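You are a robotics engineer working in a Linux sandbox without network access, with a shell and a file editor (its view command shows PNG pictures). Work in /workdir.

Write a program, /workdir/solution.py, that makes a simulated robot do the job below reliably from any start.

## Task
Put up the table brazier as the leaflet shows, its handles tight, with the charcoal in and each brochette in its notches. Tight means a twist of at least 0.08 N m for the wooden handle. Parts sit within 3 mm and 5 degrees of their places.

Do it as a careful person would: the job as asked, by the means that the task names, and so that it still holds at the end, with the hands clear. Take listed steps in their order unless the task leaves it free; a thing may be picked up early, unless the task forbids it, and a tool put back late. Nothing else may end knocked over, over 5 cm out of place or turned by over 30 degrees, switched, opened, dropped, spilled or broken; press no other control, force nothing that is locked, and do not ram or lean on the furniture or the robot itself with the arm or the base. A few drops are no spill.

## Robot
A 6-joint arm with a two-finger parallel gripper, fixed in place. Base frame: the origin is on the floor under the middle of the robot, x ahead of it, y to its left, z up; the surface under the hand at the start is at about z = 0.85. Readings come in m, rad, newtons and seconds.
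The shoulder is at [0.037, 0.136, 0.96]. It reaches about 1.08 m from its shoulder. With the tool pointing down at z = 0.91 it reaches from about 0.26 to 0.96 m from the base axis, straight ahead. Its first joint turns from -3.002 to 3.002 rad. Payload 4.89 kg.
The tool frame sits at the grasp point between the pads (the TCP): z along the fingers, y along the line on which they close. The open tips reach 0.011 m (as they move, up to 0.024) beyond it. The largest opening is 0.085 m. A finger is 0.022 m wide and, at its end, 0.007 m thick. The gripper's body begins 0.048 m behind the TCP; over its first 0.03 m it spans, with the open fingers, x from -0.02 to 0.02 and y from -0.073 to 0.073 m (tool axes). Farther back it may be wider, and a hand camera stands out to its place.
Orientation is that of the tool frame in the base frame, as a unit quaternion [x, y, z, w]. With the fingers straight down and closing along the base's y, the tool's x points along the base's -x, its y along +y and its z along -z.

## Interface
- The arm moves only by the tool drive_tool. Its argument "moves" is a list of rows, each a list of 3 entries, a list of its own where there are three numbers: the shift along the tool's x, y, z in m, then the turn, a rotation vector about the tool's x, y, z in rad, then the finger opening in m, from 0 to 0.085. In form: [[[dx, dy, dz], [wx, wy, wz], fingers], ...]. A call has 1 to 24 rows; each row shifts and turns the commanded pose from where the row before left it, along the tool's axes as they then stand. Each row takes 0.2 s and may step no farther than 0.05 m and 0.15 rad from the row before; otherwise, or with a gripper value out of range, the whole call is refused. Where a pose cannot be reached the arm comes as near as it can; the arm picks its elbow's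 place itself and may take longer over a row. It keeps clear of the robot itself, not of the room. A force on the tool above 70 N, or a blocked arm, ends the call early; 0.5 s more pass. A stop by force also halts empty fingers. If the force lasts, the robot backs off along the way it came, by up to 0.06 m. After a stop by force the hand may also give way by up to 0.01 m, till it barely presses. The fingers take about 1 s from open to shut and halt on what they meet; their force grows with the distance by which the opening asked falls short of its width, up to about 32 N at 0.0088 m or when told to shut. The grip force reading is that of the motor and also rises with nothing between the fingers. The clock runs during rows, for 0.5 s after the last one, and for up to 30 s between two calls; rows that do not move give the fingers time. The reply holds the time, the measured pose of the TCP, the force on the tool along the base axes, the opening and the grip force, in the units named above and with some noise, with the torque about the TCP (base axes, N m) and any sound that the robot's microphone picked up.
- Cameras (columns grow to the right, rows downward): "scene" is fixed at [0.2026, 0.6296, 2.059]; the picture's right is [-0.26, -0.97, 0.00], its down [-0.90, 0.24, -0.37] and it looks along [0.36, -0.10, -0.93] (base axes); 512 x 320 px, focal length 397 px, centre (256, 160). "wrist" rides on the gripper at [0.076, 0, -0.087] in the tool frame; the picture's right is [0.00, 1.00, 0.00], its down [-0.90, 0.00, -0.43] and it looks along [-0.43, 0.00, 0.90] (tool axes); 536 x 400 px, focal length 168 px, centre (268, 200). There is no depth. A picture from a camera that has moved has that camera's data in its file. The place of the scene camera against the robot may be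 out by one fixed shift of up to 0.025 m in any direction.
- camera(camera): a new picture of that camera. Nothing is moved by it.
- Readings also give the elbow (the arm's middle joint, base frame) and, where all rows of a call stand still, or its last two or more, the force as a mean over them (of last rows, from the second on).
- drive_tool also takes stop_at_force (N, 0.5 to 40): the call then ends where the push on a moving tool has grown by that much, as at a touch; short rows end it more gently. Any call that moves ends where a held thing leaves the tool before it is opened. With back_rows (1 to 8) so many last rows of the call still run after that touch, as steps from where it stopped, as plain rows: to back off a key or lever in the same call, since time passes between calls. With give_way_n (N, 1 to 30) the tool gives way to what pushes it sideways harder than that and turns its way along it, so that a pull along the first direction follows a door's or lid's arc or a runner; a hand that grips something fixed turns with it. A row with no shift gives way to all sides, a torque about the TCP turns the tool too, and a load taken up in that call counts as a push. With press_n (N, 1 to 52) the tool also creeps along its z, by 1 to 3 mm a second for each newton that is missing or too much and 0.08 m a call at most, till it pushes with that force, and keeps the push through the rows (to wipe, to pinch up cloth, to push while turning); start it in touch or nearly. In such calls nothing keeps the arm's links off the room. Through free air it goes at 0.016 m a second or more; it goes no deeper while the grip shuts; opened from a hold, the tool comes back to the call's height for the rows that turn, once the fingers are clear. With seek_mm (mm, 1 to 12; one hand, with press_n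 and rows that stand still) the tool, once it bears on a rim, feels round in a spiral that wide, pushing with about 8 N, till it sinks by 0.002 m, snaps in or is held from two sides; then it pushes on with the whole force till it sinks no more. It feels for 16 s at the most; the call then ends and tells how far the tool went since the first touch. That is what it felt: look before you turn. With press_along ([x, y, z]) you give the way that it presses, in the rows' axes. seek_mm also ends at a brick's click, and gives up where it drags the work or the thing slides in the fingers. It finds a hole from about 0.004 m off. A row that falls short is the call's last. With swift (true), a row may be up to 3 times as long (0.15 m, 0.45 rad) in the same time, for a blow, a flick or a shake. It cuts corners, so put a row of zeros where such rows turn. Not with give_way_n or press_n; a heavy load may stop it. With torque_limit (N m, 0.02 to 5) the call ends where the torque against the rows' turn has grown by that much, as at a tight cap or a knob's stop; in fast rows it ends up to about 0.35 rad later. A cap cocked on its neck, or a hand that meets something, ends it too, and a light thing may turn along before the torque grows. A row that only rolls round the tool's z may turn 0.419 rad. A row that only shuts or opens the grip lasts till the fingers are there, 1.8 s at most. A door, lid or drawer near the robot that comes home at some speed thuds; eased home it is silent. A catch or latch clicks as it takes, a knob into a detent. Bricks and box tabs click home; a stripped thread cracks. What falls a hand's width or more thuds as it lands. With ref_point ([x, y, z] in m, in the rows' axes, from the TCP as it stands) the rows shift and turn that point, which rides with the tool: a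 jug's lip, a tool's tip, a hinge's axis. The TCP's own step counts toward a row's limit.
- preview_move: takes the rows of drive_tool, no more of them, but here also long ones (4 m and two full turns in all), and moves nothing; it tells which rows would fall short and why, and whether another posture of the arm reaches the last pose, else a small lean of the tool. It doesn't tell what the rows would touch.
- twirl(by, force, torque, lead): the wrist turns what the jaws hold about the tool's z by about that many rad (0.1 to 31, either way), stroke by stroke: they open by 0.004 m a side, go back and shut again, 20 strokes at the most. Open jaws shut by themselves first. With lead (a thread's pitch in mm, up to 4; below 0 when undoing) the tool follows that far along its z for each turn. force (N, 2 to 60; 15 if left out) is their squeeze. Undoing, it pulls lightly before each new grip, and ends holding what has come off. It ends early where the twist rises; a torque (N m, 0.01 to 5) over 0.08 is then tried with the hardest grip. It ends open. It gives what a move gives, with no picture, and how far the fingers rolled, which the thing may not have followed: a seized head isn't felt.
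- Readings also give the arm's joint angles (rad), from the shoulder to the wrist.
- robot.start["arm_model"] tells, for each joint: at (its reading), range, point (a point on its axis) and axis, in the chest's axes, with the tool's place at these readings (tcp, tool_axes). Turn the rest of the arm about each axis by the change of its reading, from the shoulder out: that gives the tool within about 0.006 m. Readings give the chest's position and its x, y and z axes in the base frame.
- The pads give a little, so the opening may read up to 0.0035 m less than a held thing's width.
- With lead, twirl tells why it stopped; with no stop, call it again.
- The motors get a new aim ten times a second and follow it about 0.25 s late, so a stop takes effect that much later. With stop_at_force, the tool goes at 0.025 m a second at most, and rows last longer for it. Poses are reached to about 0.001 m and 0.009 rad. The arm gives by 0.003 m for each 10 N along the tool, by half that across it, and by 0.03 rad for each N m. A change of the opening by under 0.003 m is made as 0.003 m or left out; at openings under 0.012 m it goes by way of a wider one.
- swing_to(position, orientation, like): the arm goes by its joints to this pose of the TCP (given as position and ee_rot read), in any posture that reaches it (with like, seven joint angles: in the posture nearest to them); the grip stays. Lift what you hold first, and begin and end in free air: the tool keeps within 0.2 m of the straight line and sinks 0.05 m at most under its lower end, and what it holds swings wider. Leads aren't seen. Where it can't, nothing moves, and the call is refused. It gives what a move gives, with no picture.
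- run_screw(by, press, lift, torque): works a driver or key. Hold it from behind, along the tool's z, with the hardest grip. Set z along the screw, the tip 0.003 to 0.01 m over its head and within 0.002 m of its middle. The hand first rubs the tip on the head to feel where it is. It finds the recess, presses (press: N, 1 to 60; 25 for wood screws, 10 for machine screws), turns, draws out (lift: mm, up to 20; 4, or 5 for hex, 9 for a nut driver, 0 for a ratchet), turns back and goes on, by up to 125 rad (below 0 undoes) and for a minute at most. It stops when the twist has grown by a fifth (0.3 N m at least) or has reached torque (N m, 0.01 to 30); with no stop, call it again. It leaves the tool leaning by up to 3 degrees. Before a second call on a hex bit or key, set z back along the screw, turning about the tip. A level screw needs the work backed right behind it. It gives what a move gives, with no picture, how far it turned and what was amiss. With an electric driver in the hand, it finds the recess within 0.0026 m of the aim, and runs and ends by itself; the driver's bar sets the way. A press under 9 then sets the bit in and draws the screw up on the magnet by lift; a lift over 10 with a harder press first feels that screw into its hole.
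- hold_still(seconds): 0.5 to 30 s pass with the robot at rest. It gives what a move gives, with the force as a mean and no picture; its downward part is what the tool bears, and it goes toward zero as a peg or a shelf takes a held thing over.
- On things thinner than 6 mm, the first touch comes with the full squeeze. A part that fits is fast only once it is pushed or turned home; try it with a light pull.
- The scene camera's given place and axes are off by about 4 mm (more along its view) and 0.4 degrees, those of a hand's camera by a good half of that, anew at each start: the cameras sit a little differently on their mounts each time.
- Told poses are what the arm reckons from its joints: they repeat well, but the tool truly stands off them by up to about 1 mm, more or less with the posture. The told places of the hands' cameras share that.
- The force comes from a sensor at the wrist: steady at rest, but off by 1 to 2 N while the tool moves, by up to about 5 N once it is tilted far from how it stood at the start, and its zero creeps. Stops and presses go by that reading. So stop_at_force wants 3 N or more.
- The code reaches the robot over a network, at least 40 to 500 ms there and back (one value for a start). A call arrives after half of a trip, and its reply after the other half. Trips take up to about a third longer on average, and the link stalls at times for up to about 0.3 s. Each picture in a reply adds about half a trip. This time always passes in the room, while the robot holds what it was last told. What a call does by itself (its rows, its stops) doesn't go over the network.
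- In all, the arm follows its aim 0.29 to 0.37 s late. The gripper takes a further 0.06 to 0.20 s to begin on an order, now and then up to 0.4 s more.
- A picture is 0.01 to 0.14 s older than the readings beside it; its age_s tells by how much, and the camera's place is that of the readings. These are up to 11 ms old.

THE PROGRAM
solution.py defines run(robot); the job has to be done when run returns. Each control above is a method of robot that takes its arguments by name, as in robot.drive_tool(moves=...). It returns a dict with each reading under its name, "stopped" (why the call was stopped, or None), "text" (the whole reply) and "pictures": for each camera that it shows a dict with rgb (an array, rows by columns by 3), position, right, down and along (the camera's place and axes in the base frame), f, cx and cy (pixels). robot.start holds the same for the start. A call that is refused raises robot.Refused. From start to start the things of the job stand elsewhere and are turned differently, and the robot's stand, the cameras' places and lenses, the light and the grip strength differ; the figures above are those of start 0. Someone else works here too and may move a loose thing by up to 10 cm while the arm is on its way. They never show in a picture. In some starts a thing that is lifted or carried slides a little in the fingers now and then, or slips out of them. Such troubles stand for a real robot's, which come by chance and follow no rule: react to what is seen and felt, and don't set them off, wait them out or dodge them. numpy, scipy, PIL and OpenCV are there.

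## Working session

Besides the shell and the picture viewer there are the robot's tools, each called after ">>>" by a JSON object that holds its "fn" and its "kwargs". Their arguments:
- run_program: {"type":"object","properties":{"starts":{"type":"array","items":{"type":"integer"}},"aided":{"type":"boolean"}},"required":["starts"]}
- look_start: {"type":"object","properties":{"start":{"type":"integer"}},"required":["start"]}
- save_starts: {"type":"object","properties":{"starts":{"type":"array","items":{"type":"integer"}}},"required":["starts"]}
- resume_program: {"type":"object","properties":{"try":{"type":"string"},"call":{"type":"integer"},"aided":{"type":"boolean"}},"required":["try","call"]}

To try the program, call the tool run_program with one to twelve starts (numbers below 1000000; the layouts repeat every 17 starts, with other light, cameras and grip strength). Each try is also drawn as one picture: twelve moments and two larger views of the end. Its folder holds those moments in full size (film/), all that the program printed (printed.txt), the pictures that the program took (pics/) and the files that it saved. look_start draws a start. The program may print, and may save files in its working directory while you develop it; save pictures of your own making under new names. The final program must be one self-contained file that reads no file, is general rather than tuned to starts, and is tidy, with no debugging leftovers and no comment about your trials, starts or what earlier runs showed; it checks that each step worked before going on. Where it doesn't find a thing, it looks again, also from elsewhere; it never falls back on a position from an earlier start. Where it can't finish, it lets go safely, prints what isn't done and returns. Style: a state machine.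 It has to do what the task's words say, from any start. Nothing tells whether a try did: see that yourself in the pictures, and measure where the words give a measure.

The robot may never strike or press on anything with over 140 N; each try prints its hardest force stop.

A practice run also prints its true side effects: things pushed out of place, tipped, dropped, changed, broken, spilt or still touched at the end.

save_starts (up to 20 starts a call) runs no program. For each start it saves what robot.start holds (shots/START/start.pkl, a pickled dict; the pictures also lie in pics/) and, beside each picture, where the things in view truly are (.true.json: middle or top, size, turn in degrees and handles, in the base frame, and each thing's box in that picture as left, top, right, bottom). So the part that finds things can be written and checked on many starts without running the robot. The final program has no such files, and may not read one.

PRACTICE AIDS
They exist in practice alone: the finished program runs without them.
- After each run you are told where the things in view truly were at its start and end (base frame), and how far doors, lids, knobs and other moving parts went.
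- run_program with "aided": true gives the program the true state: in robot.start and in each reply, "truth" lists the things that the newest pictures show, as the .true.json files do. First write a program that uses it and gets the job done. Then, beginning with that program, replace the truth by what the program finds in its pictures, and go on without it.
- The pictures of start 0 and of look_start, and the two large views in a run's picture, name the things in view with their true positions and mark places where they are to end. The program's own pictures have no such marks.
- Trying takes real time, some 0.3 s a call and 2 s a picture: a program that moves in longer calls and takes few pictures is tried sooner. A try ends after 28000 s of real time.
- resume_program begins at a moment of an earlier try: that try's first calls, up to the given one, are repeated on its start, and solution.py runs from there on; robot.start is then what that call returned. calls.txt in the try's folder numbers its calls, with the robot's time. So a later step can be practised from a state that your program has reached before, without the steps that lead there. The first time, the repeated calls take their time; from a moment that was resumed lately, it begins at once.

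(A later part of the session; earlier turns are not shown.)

```bash
cd /workdir; cat src/70_site.py; cat dev/hook.py dev/drop.py
```

```text
# ---------------------------------------------------------------- the work place as it is known

LEAST_MERIT = 0.42
SURE_MERIT = 0.5
DROOPS = (0.25, 0.8, 1.8)  # radians for each metre by which a part's middle lies beside the pads
LEVEL = belief((1, 1, 0.4), (0.05, 0.05, 0.2))
UNSEEN = Shape([box((-280, 120), (-520, 650), (-12, 65))])


def grid(centre, xs, ys, step):
    """Points on a level grid round a pose, along its own axes."""
    return carry(centre, [(x, y, 0) for x in np.arange(xs[0], xs[1] + step / 2, step)
                          for y in np.arange(ys[0], ys[1] + step / 2, step)])


class Site:
    """The board, the frame and the parts that have been found."""

    def __init__(self, board_pose):
        self.board = Thing(BOARD, board_pose)
        self.frame = Thing(FRAME, raised(board_pose, FRAME_HEIGHT))
        self.parts = []
        self.surveys = 0
        self.white = np.zeros(3)

    def things(self, without=None):
        return [thing for thing in (Thing(FITTINGS, self.board.pose), self.frame, *self.parts) if thing is not without]

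    def room(self, without=None):
        around = [CLUTTER] if self.surveys else [CLUTTER, UNSEEN]
        return Room(self.board, [Thing(shape, self.board.pose) for shape in around] + self.things(without))

    def lay(self, frame_pose):
        self.frame.pose = frame_pose
        self.board.pose = raised(frame_pose, -FRAME_HEIGHT)

    def undone(self):
        return [step for step in range(len(STEPS)) if not any(part.step == step for part in self.parts)]

    def bearer(self, step):
        """The thing that a step's part sits on, and the pose in which the leaflet has that thing."""
        if STEPS[step].kind is not CHARCOAL:
            return self.frame, self.frame.pose
        grate = next(part for part in self.parts if part.kind is FIRE_GRATE)
        nominal = [self.frame.pose @ STEPS[grate.step].seat @ twin for twin in FIRE_GRATE.twins]
        return grate, min(nominal, key=lambda at: norm(between(grate.pose, at)[3:]))

    def seat(self, step):
        bearer, nominal = self.bearer(step)
        return bearer.pose @ inverse(nominal) @ self.frame.pose @ STEPS[step].seat

    def on_stud(self, part):
        return any(part.misfit(self.frame.pose @ step.seat)[0] < 0.01 for step in STEPS if step.kind is KNOB)

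    def slides(self, part, way):
        """Whether a part can be slid by a level shift; a slanting one rides up what it leans on."""
        normal = part.pose[:3, np.abs(part.pose[2, :3]).argmax()]
        way = way + max(-(normal @ way) / normal[2], 0) * EZ
        points = carry(part.pose, part.shape.skin) + np.linspace(0, 1, 16)[:, None, None] * way
        for thing in (self.board, *self.things(part)):
            if norm(thing.middle - part.middle) < thing.shape.radius + part.shape.radius + norm(way):
                depths = thing.shape.depth(carry(inverse(thing.pose), points).reshape(-1, 3)).reshape(16, -1).max(1)
                if depths.max() > max(depths[0], 0) + 0.8 * MM:
                    return False
        return True

    def drift(self, thing, view):
        """The small shift by which a view shows a level thing off its known pose."""
        return fit(thing.shape, thing.pose, [view], self.things(thing), LEVEL, (3, 2, 1.5)) @ inverse(thing.pose)

    def register(self, views):
        """Takes the arm's small errors out of views that show the frame."""
        self.track(views)
        for view in views:
            view.camera = inverse(self.drift(self.frame, view)) @ view.camera
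        return views

    def track(self, views):
        """Follows the frame, with all that sits on it, if the views show that it has been pushed."""
        frame, others = self.frame, self.things(self.frame)
        at = fit(FRAME, frame.pose, views, others, belief((8, 8, 0.4), (0.05, 0.05, 3)), (8, 5, 3, 1.5))
        shown = sum(len(tracing.points) for tracing in tracings(FRAME, at, views, others))
        if shown < 300 or norm(carry(at - frame.pose, FRAME.corners)).max() < 2.2 * MM:
            return
        if support(FRAME, at, views, others) > max(support(FRAME, frame.pose, views, others) + 0.12, 0.4):
            push = at @ inverse(frame.pose)
            for thing in [frame] + [part for part in self.parts if part.step is not None]:
                thing.pose = push @ thing.pose

    def find_frame(self, views, reach):
        """Looks for the frame near its supposed pose; tells whether it is there."""
        rests = [pose(axes=self.frame.pose[:3, :3]) @ turn(EZ, yaw * DEG) for yaw in range(-6, 7, 2)]
        ground = grid(self.board.pose, (-reach, reach), (-reach, reach), 3 * MM)
        for _, at in scan(FRAME, [], rests, [Sweep(view, self.white) for view in views], ground)[:3]:
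            at = fit(FRAME, at, views, (), belief(8, (0.02, 0.02, 3)))
            if support(FRAME, at, views) > 0.4:
                self.lay(at)
                return True
        return False

    def take_white(self, views):
        """Takes the table's colour from the strip in front of the board."""
        strip = grid(raised(self.board.pose, -BOARD_THICKNESS), (-0.25, -0.14), (-0.4, 0.4), 0.02)
        seen = [view.sample(view.image, view.pixels(strip)[0][None])[0][view.sees(strip)] for view in views]
        self.white = np.median(tints(np.vstack(seen)), axis=0)

    def merit(self, kind, at, views, others):
        """How well the views bear out a part of this kind at this pose, from 0 to 1."""
        shares = []
        for points, colour in kind.paint:
            points = carry(at, points)
            seen = [view.sample(view.image, view.pixels(points)[0][None])[0][view.sees(points, others)] for view in views]
            if len(np.vstack(seen)):
                shares.append(likeness(tints(np.vstack(seen)) - self.white, colour).mean())
        return kind.credit * support(kind.shape, at, views, others) * min(1, 1.5 * min(shares, default=0))

    def refine(self, kind, starts, views, others, room):
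        """The best fit that rests on something, with its merit: from several starting poses, then from its rivals."""
        best = 0.0, starts[0]
        for _ in range(3):
            before = best[0]
            for start in starts:
                at = fit(kind.shape, start, views, others, belief(6, 12))
                heights = room.above(carry(at, kind.shape.skin))
                if heights.min() < 7 * MM and np.percentile(heights, 25) > -4 * MM:
                    best = max(best, (self.merit(kind, at, views, others), at), key=lambda item: item[0])
            starts = [best[1] @ rival for rival in kind.rivals if best[0] > before + 0.05]
        return best

    def measure(self, part, views, seat=None):
        """Fits a part anew in close views; returns the merit. It is taken to stand level on what is
        under it, or in the seat that it was put in, unless the views speak against that."""
        kind, room, others, starts = part.kind, self.room(part), self.things(part), [part.pose]
        if kind is CHARCOAL:
            starts += [pose(part.middle, tilt[:3, :3]) for tilt in leans((15, 40, 90), 8)]
        merit, at = self.refine(kind, starts, views, others, room)
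        at = min((at @ twin for twin in kind.twins), key=lambda twin: round(-twin[2, 2], 3))
        if seat is not None:
            seat = min((seat @ twin for twin in kind.twins), key=lambda twin: norm(between(twin, at)[3:]))
        else:
            axis = at[:3, 2 if kind.round else np.abs(at[2, :3]).argmax()]
            if abs(axis[2]) > math.cos(10 * DEG):
                seat = plumb(at, axis * np.sign(axis[2]), kind.shape.middle)
                seat = raised(seat, -room.above(carry(seat, kind.shape.skin)).min())
        if seat is not None:
            firmness, fits = belief((3, 3, 0.2), (0.1, 0.1, 2), pose(axes=seat[:3, :3].T)), []
            for start in [seat] + [seat @ rival for rival in kind.rivals if np.abs(rival - HOME).max() < 0.1 and norm(rival[:3, 3]) < 5 * MM]:
                level = fit(kind.shape, start, views, others, firmness, (4, 2.5, 1.5))
                fits.append((self.merit(kind, level, views, others), level, norm((level - start)[:3, 3])))
            rated, level, _ = max(fits, key=lambda item: item[0] - 0.015 * item[2] / MM)
            if rated > merit - 0.07:
                merit, at = max(merit, rated), level
        if merit > LEAST_MERIT:
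            part.pose = at
        return merit

    def confirm(self, part, view, earlier):
        """Tells whether a last view shows the part where the earlier ones did, and adds it to the fit."""
        others = self.things(part)
        at = fit(part.shape, part.pose, [view], others, belief(2, 2), (3, 2, 1.5))
        if norm(carry(at, part.shape.middle) - part.middle) > 3 * MM or self.merit(part.kind, at, [view], others) < 0.3:
            return False
        part.pose = fit(part.shape, part.pose, [view, *earlier], others, belief(2, 0.1), (2, 1.5))
        return True

    def held(self, part, taken, width, view):
        """The part's pose against the tool as a view shows it, given that at the grip. It droops where its weight
        hangs beside the pads. It may have sunk or swung between them, which a plate seen on edge does not show."""
        tool, others = view.gripper.pose, self.things(part)
        pads = shift(z=fingertip(width) - 7 * MM) @ turn(EY, math.atan2(-tool[2, 0], -tool[2, 2]))
        grasp = inverse(taken) @ pads
        lever = carry(taken, part.shape.middle)[1]
        guesses = [(0.2, 0, 0, 0.2, 0.1)]
        if np.ptp(carry(taken, part.shape.corners)[:, 1]) > 5 * MM:
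            guesses += [(0.08, sunk, 0, 2.5, 0.3) for sunk in (4, 8)]
            guesses += [(-0.002 * abs(swing), sunk, swing, 2, 3) for sunk in (0, 4) for swing in (-22, -14, -6, 6, 14, 22)]
        best = 0.0, taken
        droops = lever * np.array(DROOPS if abs(lever) > 0.01 else DROOPS[:1])
        for droop, (trust, sunk, swing, loose_z, loose_swing) in itertools.product(droops, guesses):
            start = tool @ pads @ nudge((0, 0, sunk * MM, droop, swing * DEG, 0)) @ inverse(grasp)
            firmness = belief((0.2, 0.6, loose_z), (0.05 + 0.5 * abs(droop) / DEG, loose_swing, 0.02), grasp)
            at = fit(part.shape, start, [view], others, firmness, (4, 2.5, 1.5))
            best = max(best, (support(part.shape, at, [view], others) + trust, inverse(tool) @ at), key=lambda item: item[0])
        return best[1]

    def follow(self, thing, views):
        """Fits a level thing anew that may have been nudged."""
        thing.pose = fit(thing.shape, thing.pose, views, self.things(thing), LEVEL, (3, 2, 1.5))

    def audit(self, views):
        """Forgets the loose parts that the views do not show where they were."""
        for part in [part for part in self.parts if part.step is None]:
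            near, others = nearest_views(views, part), self.things(part)
            at = fit(part.shape, part.pose, near, others, belief(2, 2), (3, 2, 1.5))
            if self.merit(part.kind, at, near, others) < LEAST_MERIT:
                self.parts.remove(part)

    def missing(self, kind):
        return kind.count - sum(part.kind is kind for part in self.parts)

    def admit(self, kind, rated, least):
        """Takes the best of the rated poses for missing parts of the kind, where there is room for them."""
        for merit, at in sorted(rated, key=lambda item: -item[0]):
            part = Part(kind, at)
            if merit > least and self.missing(kind) and not any(overlap(part, other) for other in self.parts):
                self.parts.append(part)

    def find(self, kind, views, area):
        """Looks in the views for the missing parts of a kind: in the board's holders, then all over
        the area, and at last leaning or lying on the other things."""
        if not self.missing(kind):
            return
        room = self.room()

        def rate(starts):
            return self.refine(kind, starts, nearest_views(views, Thing(kind.shape, starts[0])), self.things(), room)

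        self.admit(kind, [rate([self.board.pose @ home]) for home in kind.homes], SURE_MERIT)
        for ways, heap in ((kind.attitudes, None), (kind.awry, room)):
            if self.missing(kind):
                sweeps = [Sweep(view, self.white) for view in views]
                for sweep, thing in itertools.product(sweeps, self.things()):
                    if not heap or thing in self.parts and thing.kind.paint[0][1] is kind.paint[0][1]:
                        sweep.cover(thing)
                rests = [pose(axes=self.board.pose[:3, :3]) @ rest for rest in ways]
                peaks = scan(kind.shape, kind.paint, rests, sweeps, room.ground(area), heap)[:2 * self.missing(kind) + 5]
                least = SURE_MERIT if heap and kind in (CHARCOAL, KNOB) else LEAST_MERIT
                self.admit(kind, [rate([at, room.settle(kind.shape, at)]) for _, at in peaks], least)


def plumb(at, axis, pivot):
    """The pose turned about a point of its own so that the axis stands straight up."""
    point = carry(at, pivot)
    return pose(point) @ turn(np.cross(axis, EZ), angle_between(axis, EZ)) @ pose(-point) @ at


def nearest_views(views, thing, count=4):
    points = carry(thing.pose, thing.shape.skin[::len(thing.shape.skin) // 28])
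    showing = [view for view in views if view.sees(points).mean() > 0.4] or views
    return sorted(showing, key=lambda view: norm(view.eye - thing.middle))[:count]


def overlap(first, second):
    """Whether two things reach well into each other."""
    if norm(first.middle - second.middle) > first.shape.radius + second.shape.radius:
        return False
    depths = second.shape.depth(carry(inverse(second.pose) @ first.pose, first.shape.skin))
    return depths.max() > 4 * MM or (depths > -3 * MM).mean() > 0.6


def leans(angles, count):
    return [HOME] + [turn(spin[:3, 0], angle * DEG) for angle in angles for spin in spins(count)]


def viewpoints(route, opening, now, points, distance, earlier, yaw):
    """Tool poses, best first, that show the points well: not edge on, and from other sides than the earlier eyes."""
    chain, target = route.chain, points.mean(0)
    posture_now = chain.solve(now, 0.02)
    exposed = route.room.above(points) > -1 * MM
    spread, axes = np.linalg.svd(points - target, full_matrices=False)[1:]
    options = []
    for spin, lean, bearing in itertools.product(spins(12), leans((22, 40), 8), ((0, -0.3), (-0.4, -0.2), (0.4, -0.2), (0, -0.05))):
        tool = lean @ spin @ DOWNWARD
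        camera = tool @ CAMERA_MOUNT
        way = camera[:3, :3] @ unit((*bearing, 1))
        slant = angle_between(way, -EZ)
        cost = 0.6 * angle_between(lean[:3, 2], EZ) + 3 * max(slant - 0.25 - 0.3 * bool(earlier), 0)
        cost += sum(4 * max(0.7 - angle_between(way, target - other), 0) for other in earlier)
        cost += 9 * max(0.42 - abs(way @ axes[2]), 0) * (spread[2] < 0.3 * spread[1])
        cost += 2 * angle_between(spin[:3, 0], turn(EZ, yaw)[:3, 0]) if yaw is not None else 0
        for stretch in (1, 1.3, 1.7, 2.2):
            at = pose(target - stretch * distance * way - camera[:3, 3]) @ tool
            posture = chain.solve(at, 0.25)
            if posture is not None:
                spinning = 0.1 * abs(posture[5]) + (0.2 * abs(posture[5] - posture_now[5]) if posture_now is not None else 0)
                options.append((cost + 3 * (stretch - 1) + spinning, at, posture))
    gripper, rated = hand(opening, whole=False), []
    for cost, tool, posture in sorted(options, key=lambda option: option[0]):
        while rated and rated[0][0] < cost:
            yield rated.pop(0)[1]
        if route.clearance(posture) > 0.018:
            local = carry(inverse(tool @ CAMERA_MOUNT), points)
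            seen = (np.abs(local[:, :2]) < local[:, 2:] * (1.4, 1.1)).all(1)
            seen &= ~gripper.hides(CAMERA_MOUNT[:3, 3], carry(inverse(tool), points), 2 * MM)
            seen &= route.room.in_sight(carry(tool, CAMERA_MOUNT[:3, 3]), points) | ~exposed
            rated = sorted(rated + [(cost + 5 * (1 - seen.mean()), tool)], key=lambda option: option[0])
    yield from (tool for _, tool in rated)


# ======== dev hook
import pickle,time,base64,zlib
np.set_printoptions(precision=1,suppress=True,linewidth=170)
LOG=[]; VERB=[]
def say(*a): VERB.append(' '.join(str(x) for x in a))
class Counted:
    def __init__(s,r): s._r=r; s.calls=CALL0; s.start=r.start; s.Refused=r.Refused; s.truth=r.start.get('truth')
    def __getattr__(s,n):
        f=getattr(s._r,n)
        def g(**k):
            s.calls+=1; rep=f(**k)
            if rep.get('truth'): s.truth=rep['truth']
            if n!='camera' and rep.get('stopped'): say('   stop',s.calls,rep['stopped'][:45],np.array(rep['ft_force']))
            if n=='twirl': say('   twirl',rep.get('fingers rolled'),rep.get('strokes'),rep['position'][2],rep['wrist_torque'])
            if n!='camera' and 'ound' in rep['text'] : say('   text',s.calls,rep['text'][-200:])
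            return rep
        return g
def truth_near(robot,p):
    c=[x for x in robot.truth or [] if p.kind.name in x['name'] and norm(np.array(x['centre'])-p.middle)<0.025]
    return min(c,key=lambda x:norm(np.array(x['centre'])-p.middle),default=None)
def snap(job):
    st=job.site
    if st is None: return None
    return dict(board=st.board.pose,frame=st.frame.pose,white=st.white,surveyed=st.surveys,corr=job.arm.correction,aim=job.arm.aim,opening=job.arm.opening,
        parts=[(p.kind.name,p.pose,p.step,p.setbacks) for p in st.parts],part=st.parts.index(job.part) if job.part in st.parts else None,step=job.step,hold=job.hold,taken=job.taken,
        plan=job.plan and job.plan.grasp and (job.plan.cost,tuple(job.plan.grasp),tuple(job.plan.pick),tuple(job.plan.place),job.plan.final))
def restore(job,d):
    K={k.name:k for k in KINDS}; st=job.site=Site(d['board']); st.frame.pose=d['frame']; st.white=d['white']; st.surveys=d['surveyed']
    job.arm.correction=d['corr']; job.arm.aim=d['aim']; job.arm.opening=d['opening']
    for n,p,s,b in d['parts']:
        q=Part(K[n],p); q.step=s; q.setbacks=b; st.parts.append(q)
    job.part=None if d['part'] is None else st.parts[d['part']]; job.step=d['step']; job.hold=d['hold']; job.taken=d.get('taken',d['hold'])
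    if d['plan']: c,g,a,b,f=d['plan']; job.plan=Plan(c,next((x for k in ([job.part.kind] if job.part else KINDS) for x in k.grasps if np.allclose(x.reach,g[1]) and x.width==g[2]),Grasp(*g)),Stand(*a),Stand(*b),f)
RESUME=None; STOP=None; CALL0=0
def run(robot):
    t0=time.time(); robot=Counted(robot); job=Job(robot); state=State.LOCATE; cur=[state]
    LOG.append(dict(kind='start',call=0,state='',snap=None,start={k:robot.start[k] for k in ('arm_model','chest position')}))
    if RESUME:
        name,d=pickle.loads(zlib.decompress(base64.b64decode(RESUME))); restore(job,d); state=State[name]
    look=job.arm.look
    def logged():
        pic=robot.camera(camera='wrist')['pictures']['wrist']; a=job.arm
        LOG.append(dict(kind='look',call=robot.calls,state=cur[0].name,pic={k:v for k,v in pic.items() if k!='rgb'},png=cv2.imencode('.png',np.asarray(pic['rgb']))[1],tool=a.tool,width=a.width,snap=snap(job),truth=robot.truth))
        return View(pic,a.correction,Thing(hand(a.width,whole=False),a.tool))
    job.arm.look=logged
    held=Site.held
    def err(p):
        tr=truth_near(robot,p); f=job.site.frame.pose[:3,3]; off=np.r_[np.round((f[:2]-(.642,.365))/.025)*.025+(.642,.365),.892]-f
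        return '' if tr is None else 'err %s t%s'%((p.middle+off-tr['centre'])*1e3,tr['tilt'])
    def held2(s,part,taken,width,view):
        r=held(s,part,taken,width,view); d=between(inverse(taken),inverse(r)); P=job.arm.tool@r
        say('   held',robot.calls,d[:3]*1e3,d[3:5]/DEG,'sup %.2f w %.1f f %.0f'%(support(part.shape,P,[view],s.things(part)),width*1e3,job.arm.reply['finger_force']),err(Part(part.kind,P)))
        return r
    Site.held=held2
    lower=job.lower
    def lower2(target):
        h=lower(target); P=job.arm.tool@job.hold; say('   lower',robot.calls,'h %.1f'%(h*1e3),'drift',(target[:3,3]-job.plan.place.at[:3,3])*1e3,'off',(P[:2,3]-target[:2,3])*1e3); return h
    job.lower=lower2
    try:
        while state is not State.DONE:
            cur[0]=state; LOG.append(dict(kind='state',call=robot.calls,state=state.name,snap=snap(job)))
            if STOP and STOP(job,state): break
            was=state
            try: state=getattr(job,state.name.lower())()
            except (Setback,robot.Refused) as e:
                print(robot.calls,'step',job.step,state.name,str(e)[:110]); say('!!',robot.calls,state.name,e); state=job.setback(state,e) if hasattr(job,'setback') else State.RECOVER
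                continue
            p=job.part
            if was is State.EXAMINE:
                pl=job.plan; say(robot.calls,'step',job.step,p.kind.name,carry(inverse(job.site.board.pose),p.middle)*1e3,'tilt %.0f'%(angle_between(p.pose[:3,2],EZ)/DEG),'merit %.2f'%job.site.merit(p.kind,p.pose,job.views,job.site.things(p)),'plan %.1f lean %d final %d'%(pl.cost,angle_between(pl.pick.tool[:3,2],-EZ)/DEG,pl.final),err(p),'t %.0f'%(time.time()-t0))
            if was is State.CHECK:
                seat=job.site.frame.pose@STEPS[job.step].seat; FR0=shift(*np.round((job.site.frame.pose[:2,3]-(.642,.365))/.025)*.025+(.642,.365),.892); tr=truth_near(robot,p); fr=FR0
                say('   check',robot.calls,(p.middle-carry(seat,p.shape.middle))*1e3,'%.1f'%(p.misfit(seat)[1]/DEG),'grate' if p.kind is CHARCOAL else '',(job.site.seat(job.step)[:2,3]-seat[:2,3])*1e3 if p.kind is CHARCOAL else '','true',tr and (np.array(tr['centre'])-carry(fr@STEPS[job.step].seat,p.shape.middle))*1e3,tr and tr.get('tilt'))
            if was is State.REVIEW: say('review',robot.calls,state.name,job.step,[(q.step,round(q.misfit(job.site.seat(q.step))[0]*1e3,1),round(q.misfit(job.site.seat(q.step))[1]/DEG)) for q in job.site.parts if q.step is not None and q.step>1 and (q.step>13)==(p.kind in BROCHETTES)])
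            if was is State.DRAG: say('drag',robot.calls)
            if was is State.SURVEY: say('survey',robot.calls,[(k.name,job.site.missing(k)) for k in KINDS if job.site.missing(k)],job.site.frame.pose[:3,3]*1e3,'t %.0f'%(time.time()-t0))
    finally:
        print('end',robot.calls,'undone',job.site and job.site.undone(),'t %.0f'%(time.time()-t0))
        pickle.dump(LOG,open('log.pkl','wb')); open('verbose.txt','w').write('\n'.join(VERB)+'\n')


# ======== dev: drop things on purpose at random moments
import random
_move=Job.move; _pick=Job.pick; _D=dict(seen=set(),left=None,rng=None)
def _pick2(self):
    r=_D['rng']=_D['rng'] or random.Random(repr(self.robot.start['position'])+SEED); _D['left']=None
    if self.step not in _D['seen'] and self.plan.final:
        _D['seen'].add(self.step)
        if r.random()<(PLATE if 8<=self.step<=11 else OTHER): _D['left']=r.choice([r.uniform(.015,.08),r.uniform(.05,.25),r.uniform(.05,.4)])
    return _pick(self)
def _move2(self,path,stride,**o):
    if self.hold is None or _D['left'] is None: return _move(self,path,stride,**o)
    fine=[blend(a,b,k/8) for a,b in zip([self.arm.aim]+list(path),path) for k in range(1,9)]
    d=np.cumsum([norm(a[:3,3]-b[:3,3]) for a,b in zip([self.arm.aim]+fine,fine)])
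    if d[-1]<_D['left']: _D['left']-=d[-1]; return _move(self,path,stride,**o)
    _move(self,fine[:int(np.searchsorted(d,_D['left']))+1],stride,**o); _D['left']=None
    a=self.arm; was=a.opening; at=carry(inverse(self.site.board.pose)@a.tool@self.hold,self.part.shape.middle)
    a.grip(a.width+.008); a.follow([raised(a.aim,.012)],.004); a.grip(was)
    raise Setback('DROP at %s'%(at*1e3).astype(int))
Job.move=_move2; Job.pick=_pick2
SEED='b'; PLATE=.3; OTHER=.1
```

```bash
cd /workdir; cat src/00_head.py; cat dev/ed.py dev/lib.py dev/res.py; cat dev/t59.py dev/t60.py dev/t64.py; ls runs | tail -30
```

```text
"""Puts up the table brazier: pan, grate, charcoal, end plates, sides, handles, brochettes.

Every part has a small solid model. Its edges are fitted to pictures of the hand camera:
on the table before it is taken, in the fingers before it is set down, and in its place
afterwards. Grasps and paths are chosen against a height map of all that has been seen.
Lengths are in metres, but the solids of the models are written in millimetres.
"""
import collections
import dataclasses
import enum
import functools
import itertools
import math

import cv2
import numpy as np
from scipy.linalg import block_diag
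from scipy.spatial import ConvexHull
from scipy.spatial.transform import Rotation

MM = 0.001
DEG = math.pi / 180
EX, EY, EZ = np.eye(3)
AROUND = np.array([[EX], [-EX], [EY], [-EY]])
HOME = np.eye(4)


# ---------------------------------------------------------------- poses (4 x 4 matrices)

def norm(vectors):
    return np.linalg.norm(vectors, axis=-1)


def unit(vectors):
    vectors = np.asarray(vectors, float)
    return vectors / np.maximum(norm(vectors), 1e-12)[..., None]


def pose(position=(0, 0, 0), axes=None):
    matrix = np.eye(4)
    matrix[:3, 3] = position
    if axes is not None:
        matrix[:3, :3] = axes
    return matrix


def shift(x=0.0, y=0.0, z=0.0):
    return pose((x, y, z))


def nudge(twist):
    """The pose made of a shift and a rotation vector."""
    return pose(twist[:3], cv2.Rodrigues(np.array(twist[3:], float))[0])


def turn(axis, angle):
    return nudge((0, 0, 0, *(unit(axis) * angle)))


def inverse(matrix):
    return pose(-matrix[:3, :3].T @ matrix[:3, 3], matrix[:3, :3].T)


def carry(matrix, points):
    return np.asarray(points) @ matrix[:3, :3].T + matrix[:3, 3]


def between(first, second):
    """Shift and rotation vector that lead from one pose to another, in the first one's axes."""
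    step = inverse(first) @ second
    return np.r_[step[:3, 3], Rotation.from_matrix(step[:3, :3]).as_rotvec()]


def blend(first, second, share):
    return first @ nudge(share * between(first, second))


def raised(matrix, height):
    return shift(z=height) @ matrix


def angle_between(first, second):
    return math.acos(np.clip(unit(first) @ unit(second), -1, 1))


def spins(count):
    """Evenly spread turns about z."""
    return [turn(EZ, 2 * math.pi * k / count) for k in range(count)]


DOWNWARD = turn(EY, math.pi)
def sub(f,a,b):
    s=open(f).read(); assert s.count(a)==1,(f,a,s.count(a)); open(f,'w').write(s.replace(a,b))
def cut(f,a,b,new):
    s=open(f).read(); i=s.index(a); j=s.index(b,i) if b else len(s); open(f,'w').write(s[:i]+new+s[j:])
HEAD,SHAPE,MODELS,VISION,KINDS,ROOM,SEARCH,ARM,SITE,PLAN,JOB=sorted(__import__('glob').glob('/workdir/src/*.py'))
HOOK='/workdir/dev/hook.py'
import glob,pickle,json,sys,time
for _f in sorted(glob.glob('/workdir/src/*.py')): exec(compile(open(_f).read(),_f,'exec'))
from PIL import Image, ImageDraw
np.set_printoptions(precision=4,suppress=True,linewidth=170)
def overlay(view,things,others=(),crop=None,s=2,gamma=0.75,label='',hand_too=False):
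    I=Image.fromarray((255*(np.clip(view.image,0,255)/255.)**gamma).astype('u1'))
    crop=crop or (0,0,*I.size); I=I.crop(crop); I=I.resize((int(I.size[0]*s),int(I.size[1]*s)),Image.BICUBIC); d=ImageDraw.Draw(I)
    def dots(P,col):
        for u,w in (view.pixels(P)[0]+.5-crop[:2])*s: d.rectangle([u-.4,w-.4,u+.4,w+.4],fill=col)
    for t in things:
        tr=Tracing(t.shape,t.pose,view,[o for o in others if o is not t]); dots(carry(t.pose,tr.points),'cyan')
    if hand_too:
        g=view.gripper; dots(carry(g.pose,g.shape.shown(carry(inverse(g.pose),view.eye))[0]),'yellow')
    d.text((3,3),label,fill='red'); return I
def cat(ims,cols,out='/workdir/v/o.png'):
    w=max(i.size[0] for i in ims);h=max(i.size[1] for i in ims)
    M=Image.new('RGB',(w*min(cols,len(ims)),h*((len(ims)+cols-1)//cols)))
    for k,i in enumerate(ims): M.paste(i,((k%cols)*w,(k//cols)*h))
    M.save(out)
def oldview(f,corr=HOME):
    d=pickle.load(open(f,'rb')); return View(d['pic'],corr,Thing(hand(d.get('width',0.085),False),pose(d['p'],d['R'])))
def truth_of(s):
    tr=json.load(open(glob.glob(f'/workdir/shots/{s}/pics/*scene.true.json')[0])); return tr if isinstance(tr,list) else tr['things']
def survey(s):
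    d=pickle.load(open(f'/workdir/runs/009_start{s}/survey.pkl','rb'))
    vs=[View(v['pic'],HOME,Thing(hand(v['width'],False),v['tool'])) for v in d['views']]
    F=d['F'].copy(); dz=0.8922-F[2,3]; F[2,3]=0.8922; F[:3,:3]=np.eye(3)
    corr=inverse(CAMERA_MOUNT)@shift(z=-dz)@CAMERA_MOUNT
    for v in vs: v.camera=v.told@corr
    F=fit(FRAME,F,vs,(),belief((10,10,0.05),(0.02,0.02,3)),recalibrate=True)
    truth={}
    for v in d['views']:
        for t in v['truth']: truth[(t['name'],tuple(np.round(t['centre'],2)))]=t
    return F,[v for v,w in zip(vs,d['views']) if w['tag']=='S'],[v for v,w in zip(vs,d['views']) if w['tag']=='C'],list(truth.values())
KN={k.name:k for k in KINDS}
def loadlog(run):
    return pickle.load(open(glob.glob(f'/workdir/runs/{run}/log.pkl')[0],'rb'))
def site_of(d):
    st=Site(d['board']); st.frame.pose=d['frame']; st.white=d['white']; st.surveys=d['surveyed']
    for n,p,s,b in d['parts']:
        q=Part(KN[n],p); q.step=s; q.setbacks=b; st.parts.append(q)
    return st
def view_of(e,corr=None):
    pic=dict(e['pic'],rgb=cv2.imdecode(e['png'],1))
    return View(pic,e['snap']['corr'] if corr is None else corr,Thing(hand(e['width'],False),e['tool']))
def looks(L,*states): return [e for e in L if e['kind']=='look' and (not states or e['state'] in states)]
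def after(L,e): return next((x for x in L if x['kind']=='state' and x['call']>=e['call']),e)
# res.py run call -> dev/resume.py ; prints the call to resume from (first state at or after call)
import pickle,sys,zlib,base64,glob
L=pickle.load(open(f'/workdir/runs/{sys.argv[1]}/log.pkl','rb'))
c=int(sys.argv[2]); want=sys.argv[3] if len(sys.argv)>3 else None
e=next(e for e in L if e['kind']=='state' and e['call']>=c and want in (None,e['state']))
open('/workdir/dev/resume.py','w').write('\nRESUME=%r\nCALL0=%d\n'%(base64.b64encode(zlib.compress(pickle.dumps((e['state'],e['snap'])))).decode(),e['call']))
print(e['call'],e['state'],e['snap']['step'])
exec(open('/workdir/dev/t45.py').read().split("if __name__")[0])
for run in sorted(glob.glob('/workdir/runs/%s_start*'%sys.argv[1])):
    L=loadlog(os.path.basename(run)); S=[e for e in L if e['kind']=='state']; out=[]
    for i,e in enumerate(S):
        if e['state']!='PICK' or not 8<=e['snap']['step']<=11: continue
        d=e['snap']; g=Grasp(*d['plan'][1]); st=site_of(d); B=inverse(st.board.pose); p=st.parts[d['part']]
        if g.width<.02 and g.tip is None and abs(p.pose[2,1])<.05: continue
        seq=''.join(x['state'][0] for x in itertools.takewhile(lambda x:x['state'] not in('EXAMINE','CHOOSE','SEARCH'),S[i:]))
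        rec='RECOVER' in [x['state'] for x in itertools.takewhile(lambda x:x['state'] not in('EXAMINE','CHOOSE','SEARCH'),S[i:])]
        out.append('%d %s %s off%.0f %s %s'%(e['call'],p.kind.name[0],'scoop' if g.tip is not None else 'edge' if g.width>.02 else 'face',g.tool[0,3]*1e3,(carry(B,p.middle)*1e3).astype(int).tolist(),'FAIL '+seq if rec else 'ok'))
    print(run[-7:],' | '.join(out))
exec(open('/workdir/dev/lib.py').read())
def case(name,s,st,p):
    ch=Chain(pickle.load(open(f'/workdir/shots/{s if s not in (13,14) else 1}/start.pkl','rb'))); B=inverse(st.board.pose); out=[name,str((carry(B,p.middle)*1e3).astype(int))]; t=time.time()
    step=next(i for i in st.undone() if STEPS[i].kind is p.kind)
    for k in range(4):
        P=Planner(ch,st.room(p),p.kind); cov=P.room.cover(carry(p.pose,p.shape.skin)); pl=NO_PLAN
        if not cov:
            pl=P.plan(p.pose,st.seat(step),p.kind.rests)
            if pl.cost==np.inf: pl=P.spill(p.pose)
        if pl.cost<np.inf: out.append('plan %.1f w%.0f off%.0f'%(pl.cost,pl.grasp.width*1e3,pl.grasp.tool[0,3]*1e3)); break
        d=next(P.drags(p.pose,functools.partial(st.slides,p)),None)
        if d is None: out.append('NO DRAG cov %.2f'%cov); break
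        out.append('%sdrag %s'%('cov ' if cov else '',(d[1][:2]*1e3).astype(int))); new=pose(.93*d[1])@p.pose; p.pose=new if P.room.cover(carry(new,p.shape.skin)) else P.room.settle(p.shape,new)
    if len(out)>3 or 'plan' not in out[-1] or 'v' in sys.argv: print(*out,'%.0fs'%(time.time()-t),flush=True)
if sys.argv[1]=='0':
  for f in sorted(glob.glob('/workdir/v/found/*.pkl')):
    run,call,d,n0=pickle.load(open(f,'rb')); st=site_of(d)
    for p in st.parts[n0:]: case(run+' %d'%call,int(run.split('start')[1]),st,p)
else:
  for run in ('024_start8','024_start4','024_start15'):
    L=loadlog(run); e=next(x for x in L if x['kind']=='state' and x['state']=='EXAMINE' and x['snap']['step']==11)
    for at in [spot(151,y,-10.5,90)@shift(y=30*MM)@FLAT for y in (120,75,-120)]+[spot(139,y,-3.5,90)@turn(EX,-15*DEG)@shift(y=30*MM)@FLAT for y in (120,-120)]+[spot(60,0,1.5,90)@shift(y=30*MM)@FLAT,spot(-88,0,1.5,90)@shift(y=30*MM)@FLAT]:
        st=site_of(e['snap']); p=st.parts[e['snap']['part']]; p.pose=st.board.pose@at; case(run,int(run.split('start')[1]),st,p)
exec(open('/workdir/dev/t45.py').read().split("if __name__")[0])
L=loadlog(sys.argv[1]); c=int(sys.argv[2])
e,E,nx=min(episodes(L,sys.argv[3] if len(sys.argv)>3 else 'EXAMINE'),key=lambda x:abs(x[0]['call']-c)); d=e['snap']; st=site_of(d); p=st.parts[d['part']]; vs=[view_of(x) for x in E]; o=st.things(p); B=inverse(st.board.pose)
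print(e['call'],'white',st.white*100,carry(B,p.middle)*1e3); ims=[]
for v in vs:
    print('support %.2f'%support(p.shape,p.pose,[v],o),'grain %.1f'%v.grain,'merit %.2f'%st.merit(p.kind,p.pose,[v],o))
    for pts,col in p.kind.paint:
        P=carry(p.pose,pts); s=v.sample(v.image,v.pixels(P)[0][None])[0][v.sees(P,o)]
        if len(s): print('   ',col,np.median(tints(s)-st.white,0)*100,'like %.2f'%likeness(tints(s)-st.white,col).mean(),len(s),s.mean(0))
    u,w=v.pixels(p.middle)[0]; u=int(np.clip(u,150,386)); w=int(np.clip(w,110,290)); ims.append(overlay(v,[p],o,crop=(u-150,w-110,u+150,w+110),s=1.5))
m=st.measure(p,vs); print('measure %.2f'%m,carry(B,p.middle)*1e3); cat(ims,2)
019_start6
020_start7
021_start7
022_start7
023_start7
024_start1
024_start10
024_start12
024_start14
024_start15
024_start16
024_start4
024_start5
024_start6
024_start7
024_start8
024_start9
025_start8
026_start17
026_start18
026_start19
026_start20
026_start21
026_start23
026_start24
026_start25
026_start27
026_start28
026_start30
026_start32
```

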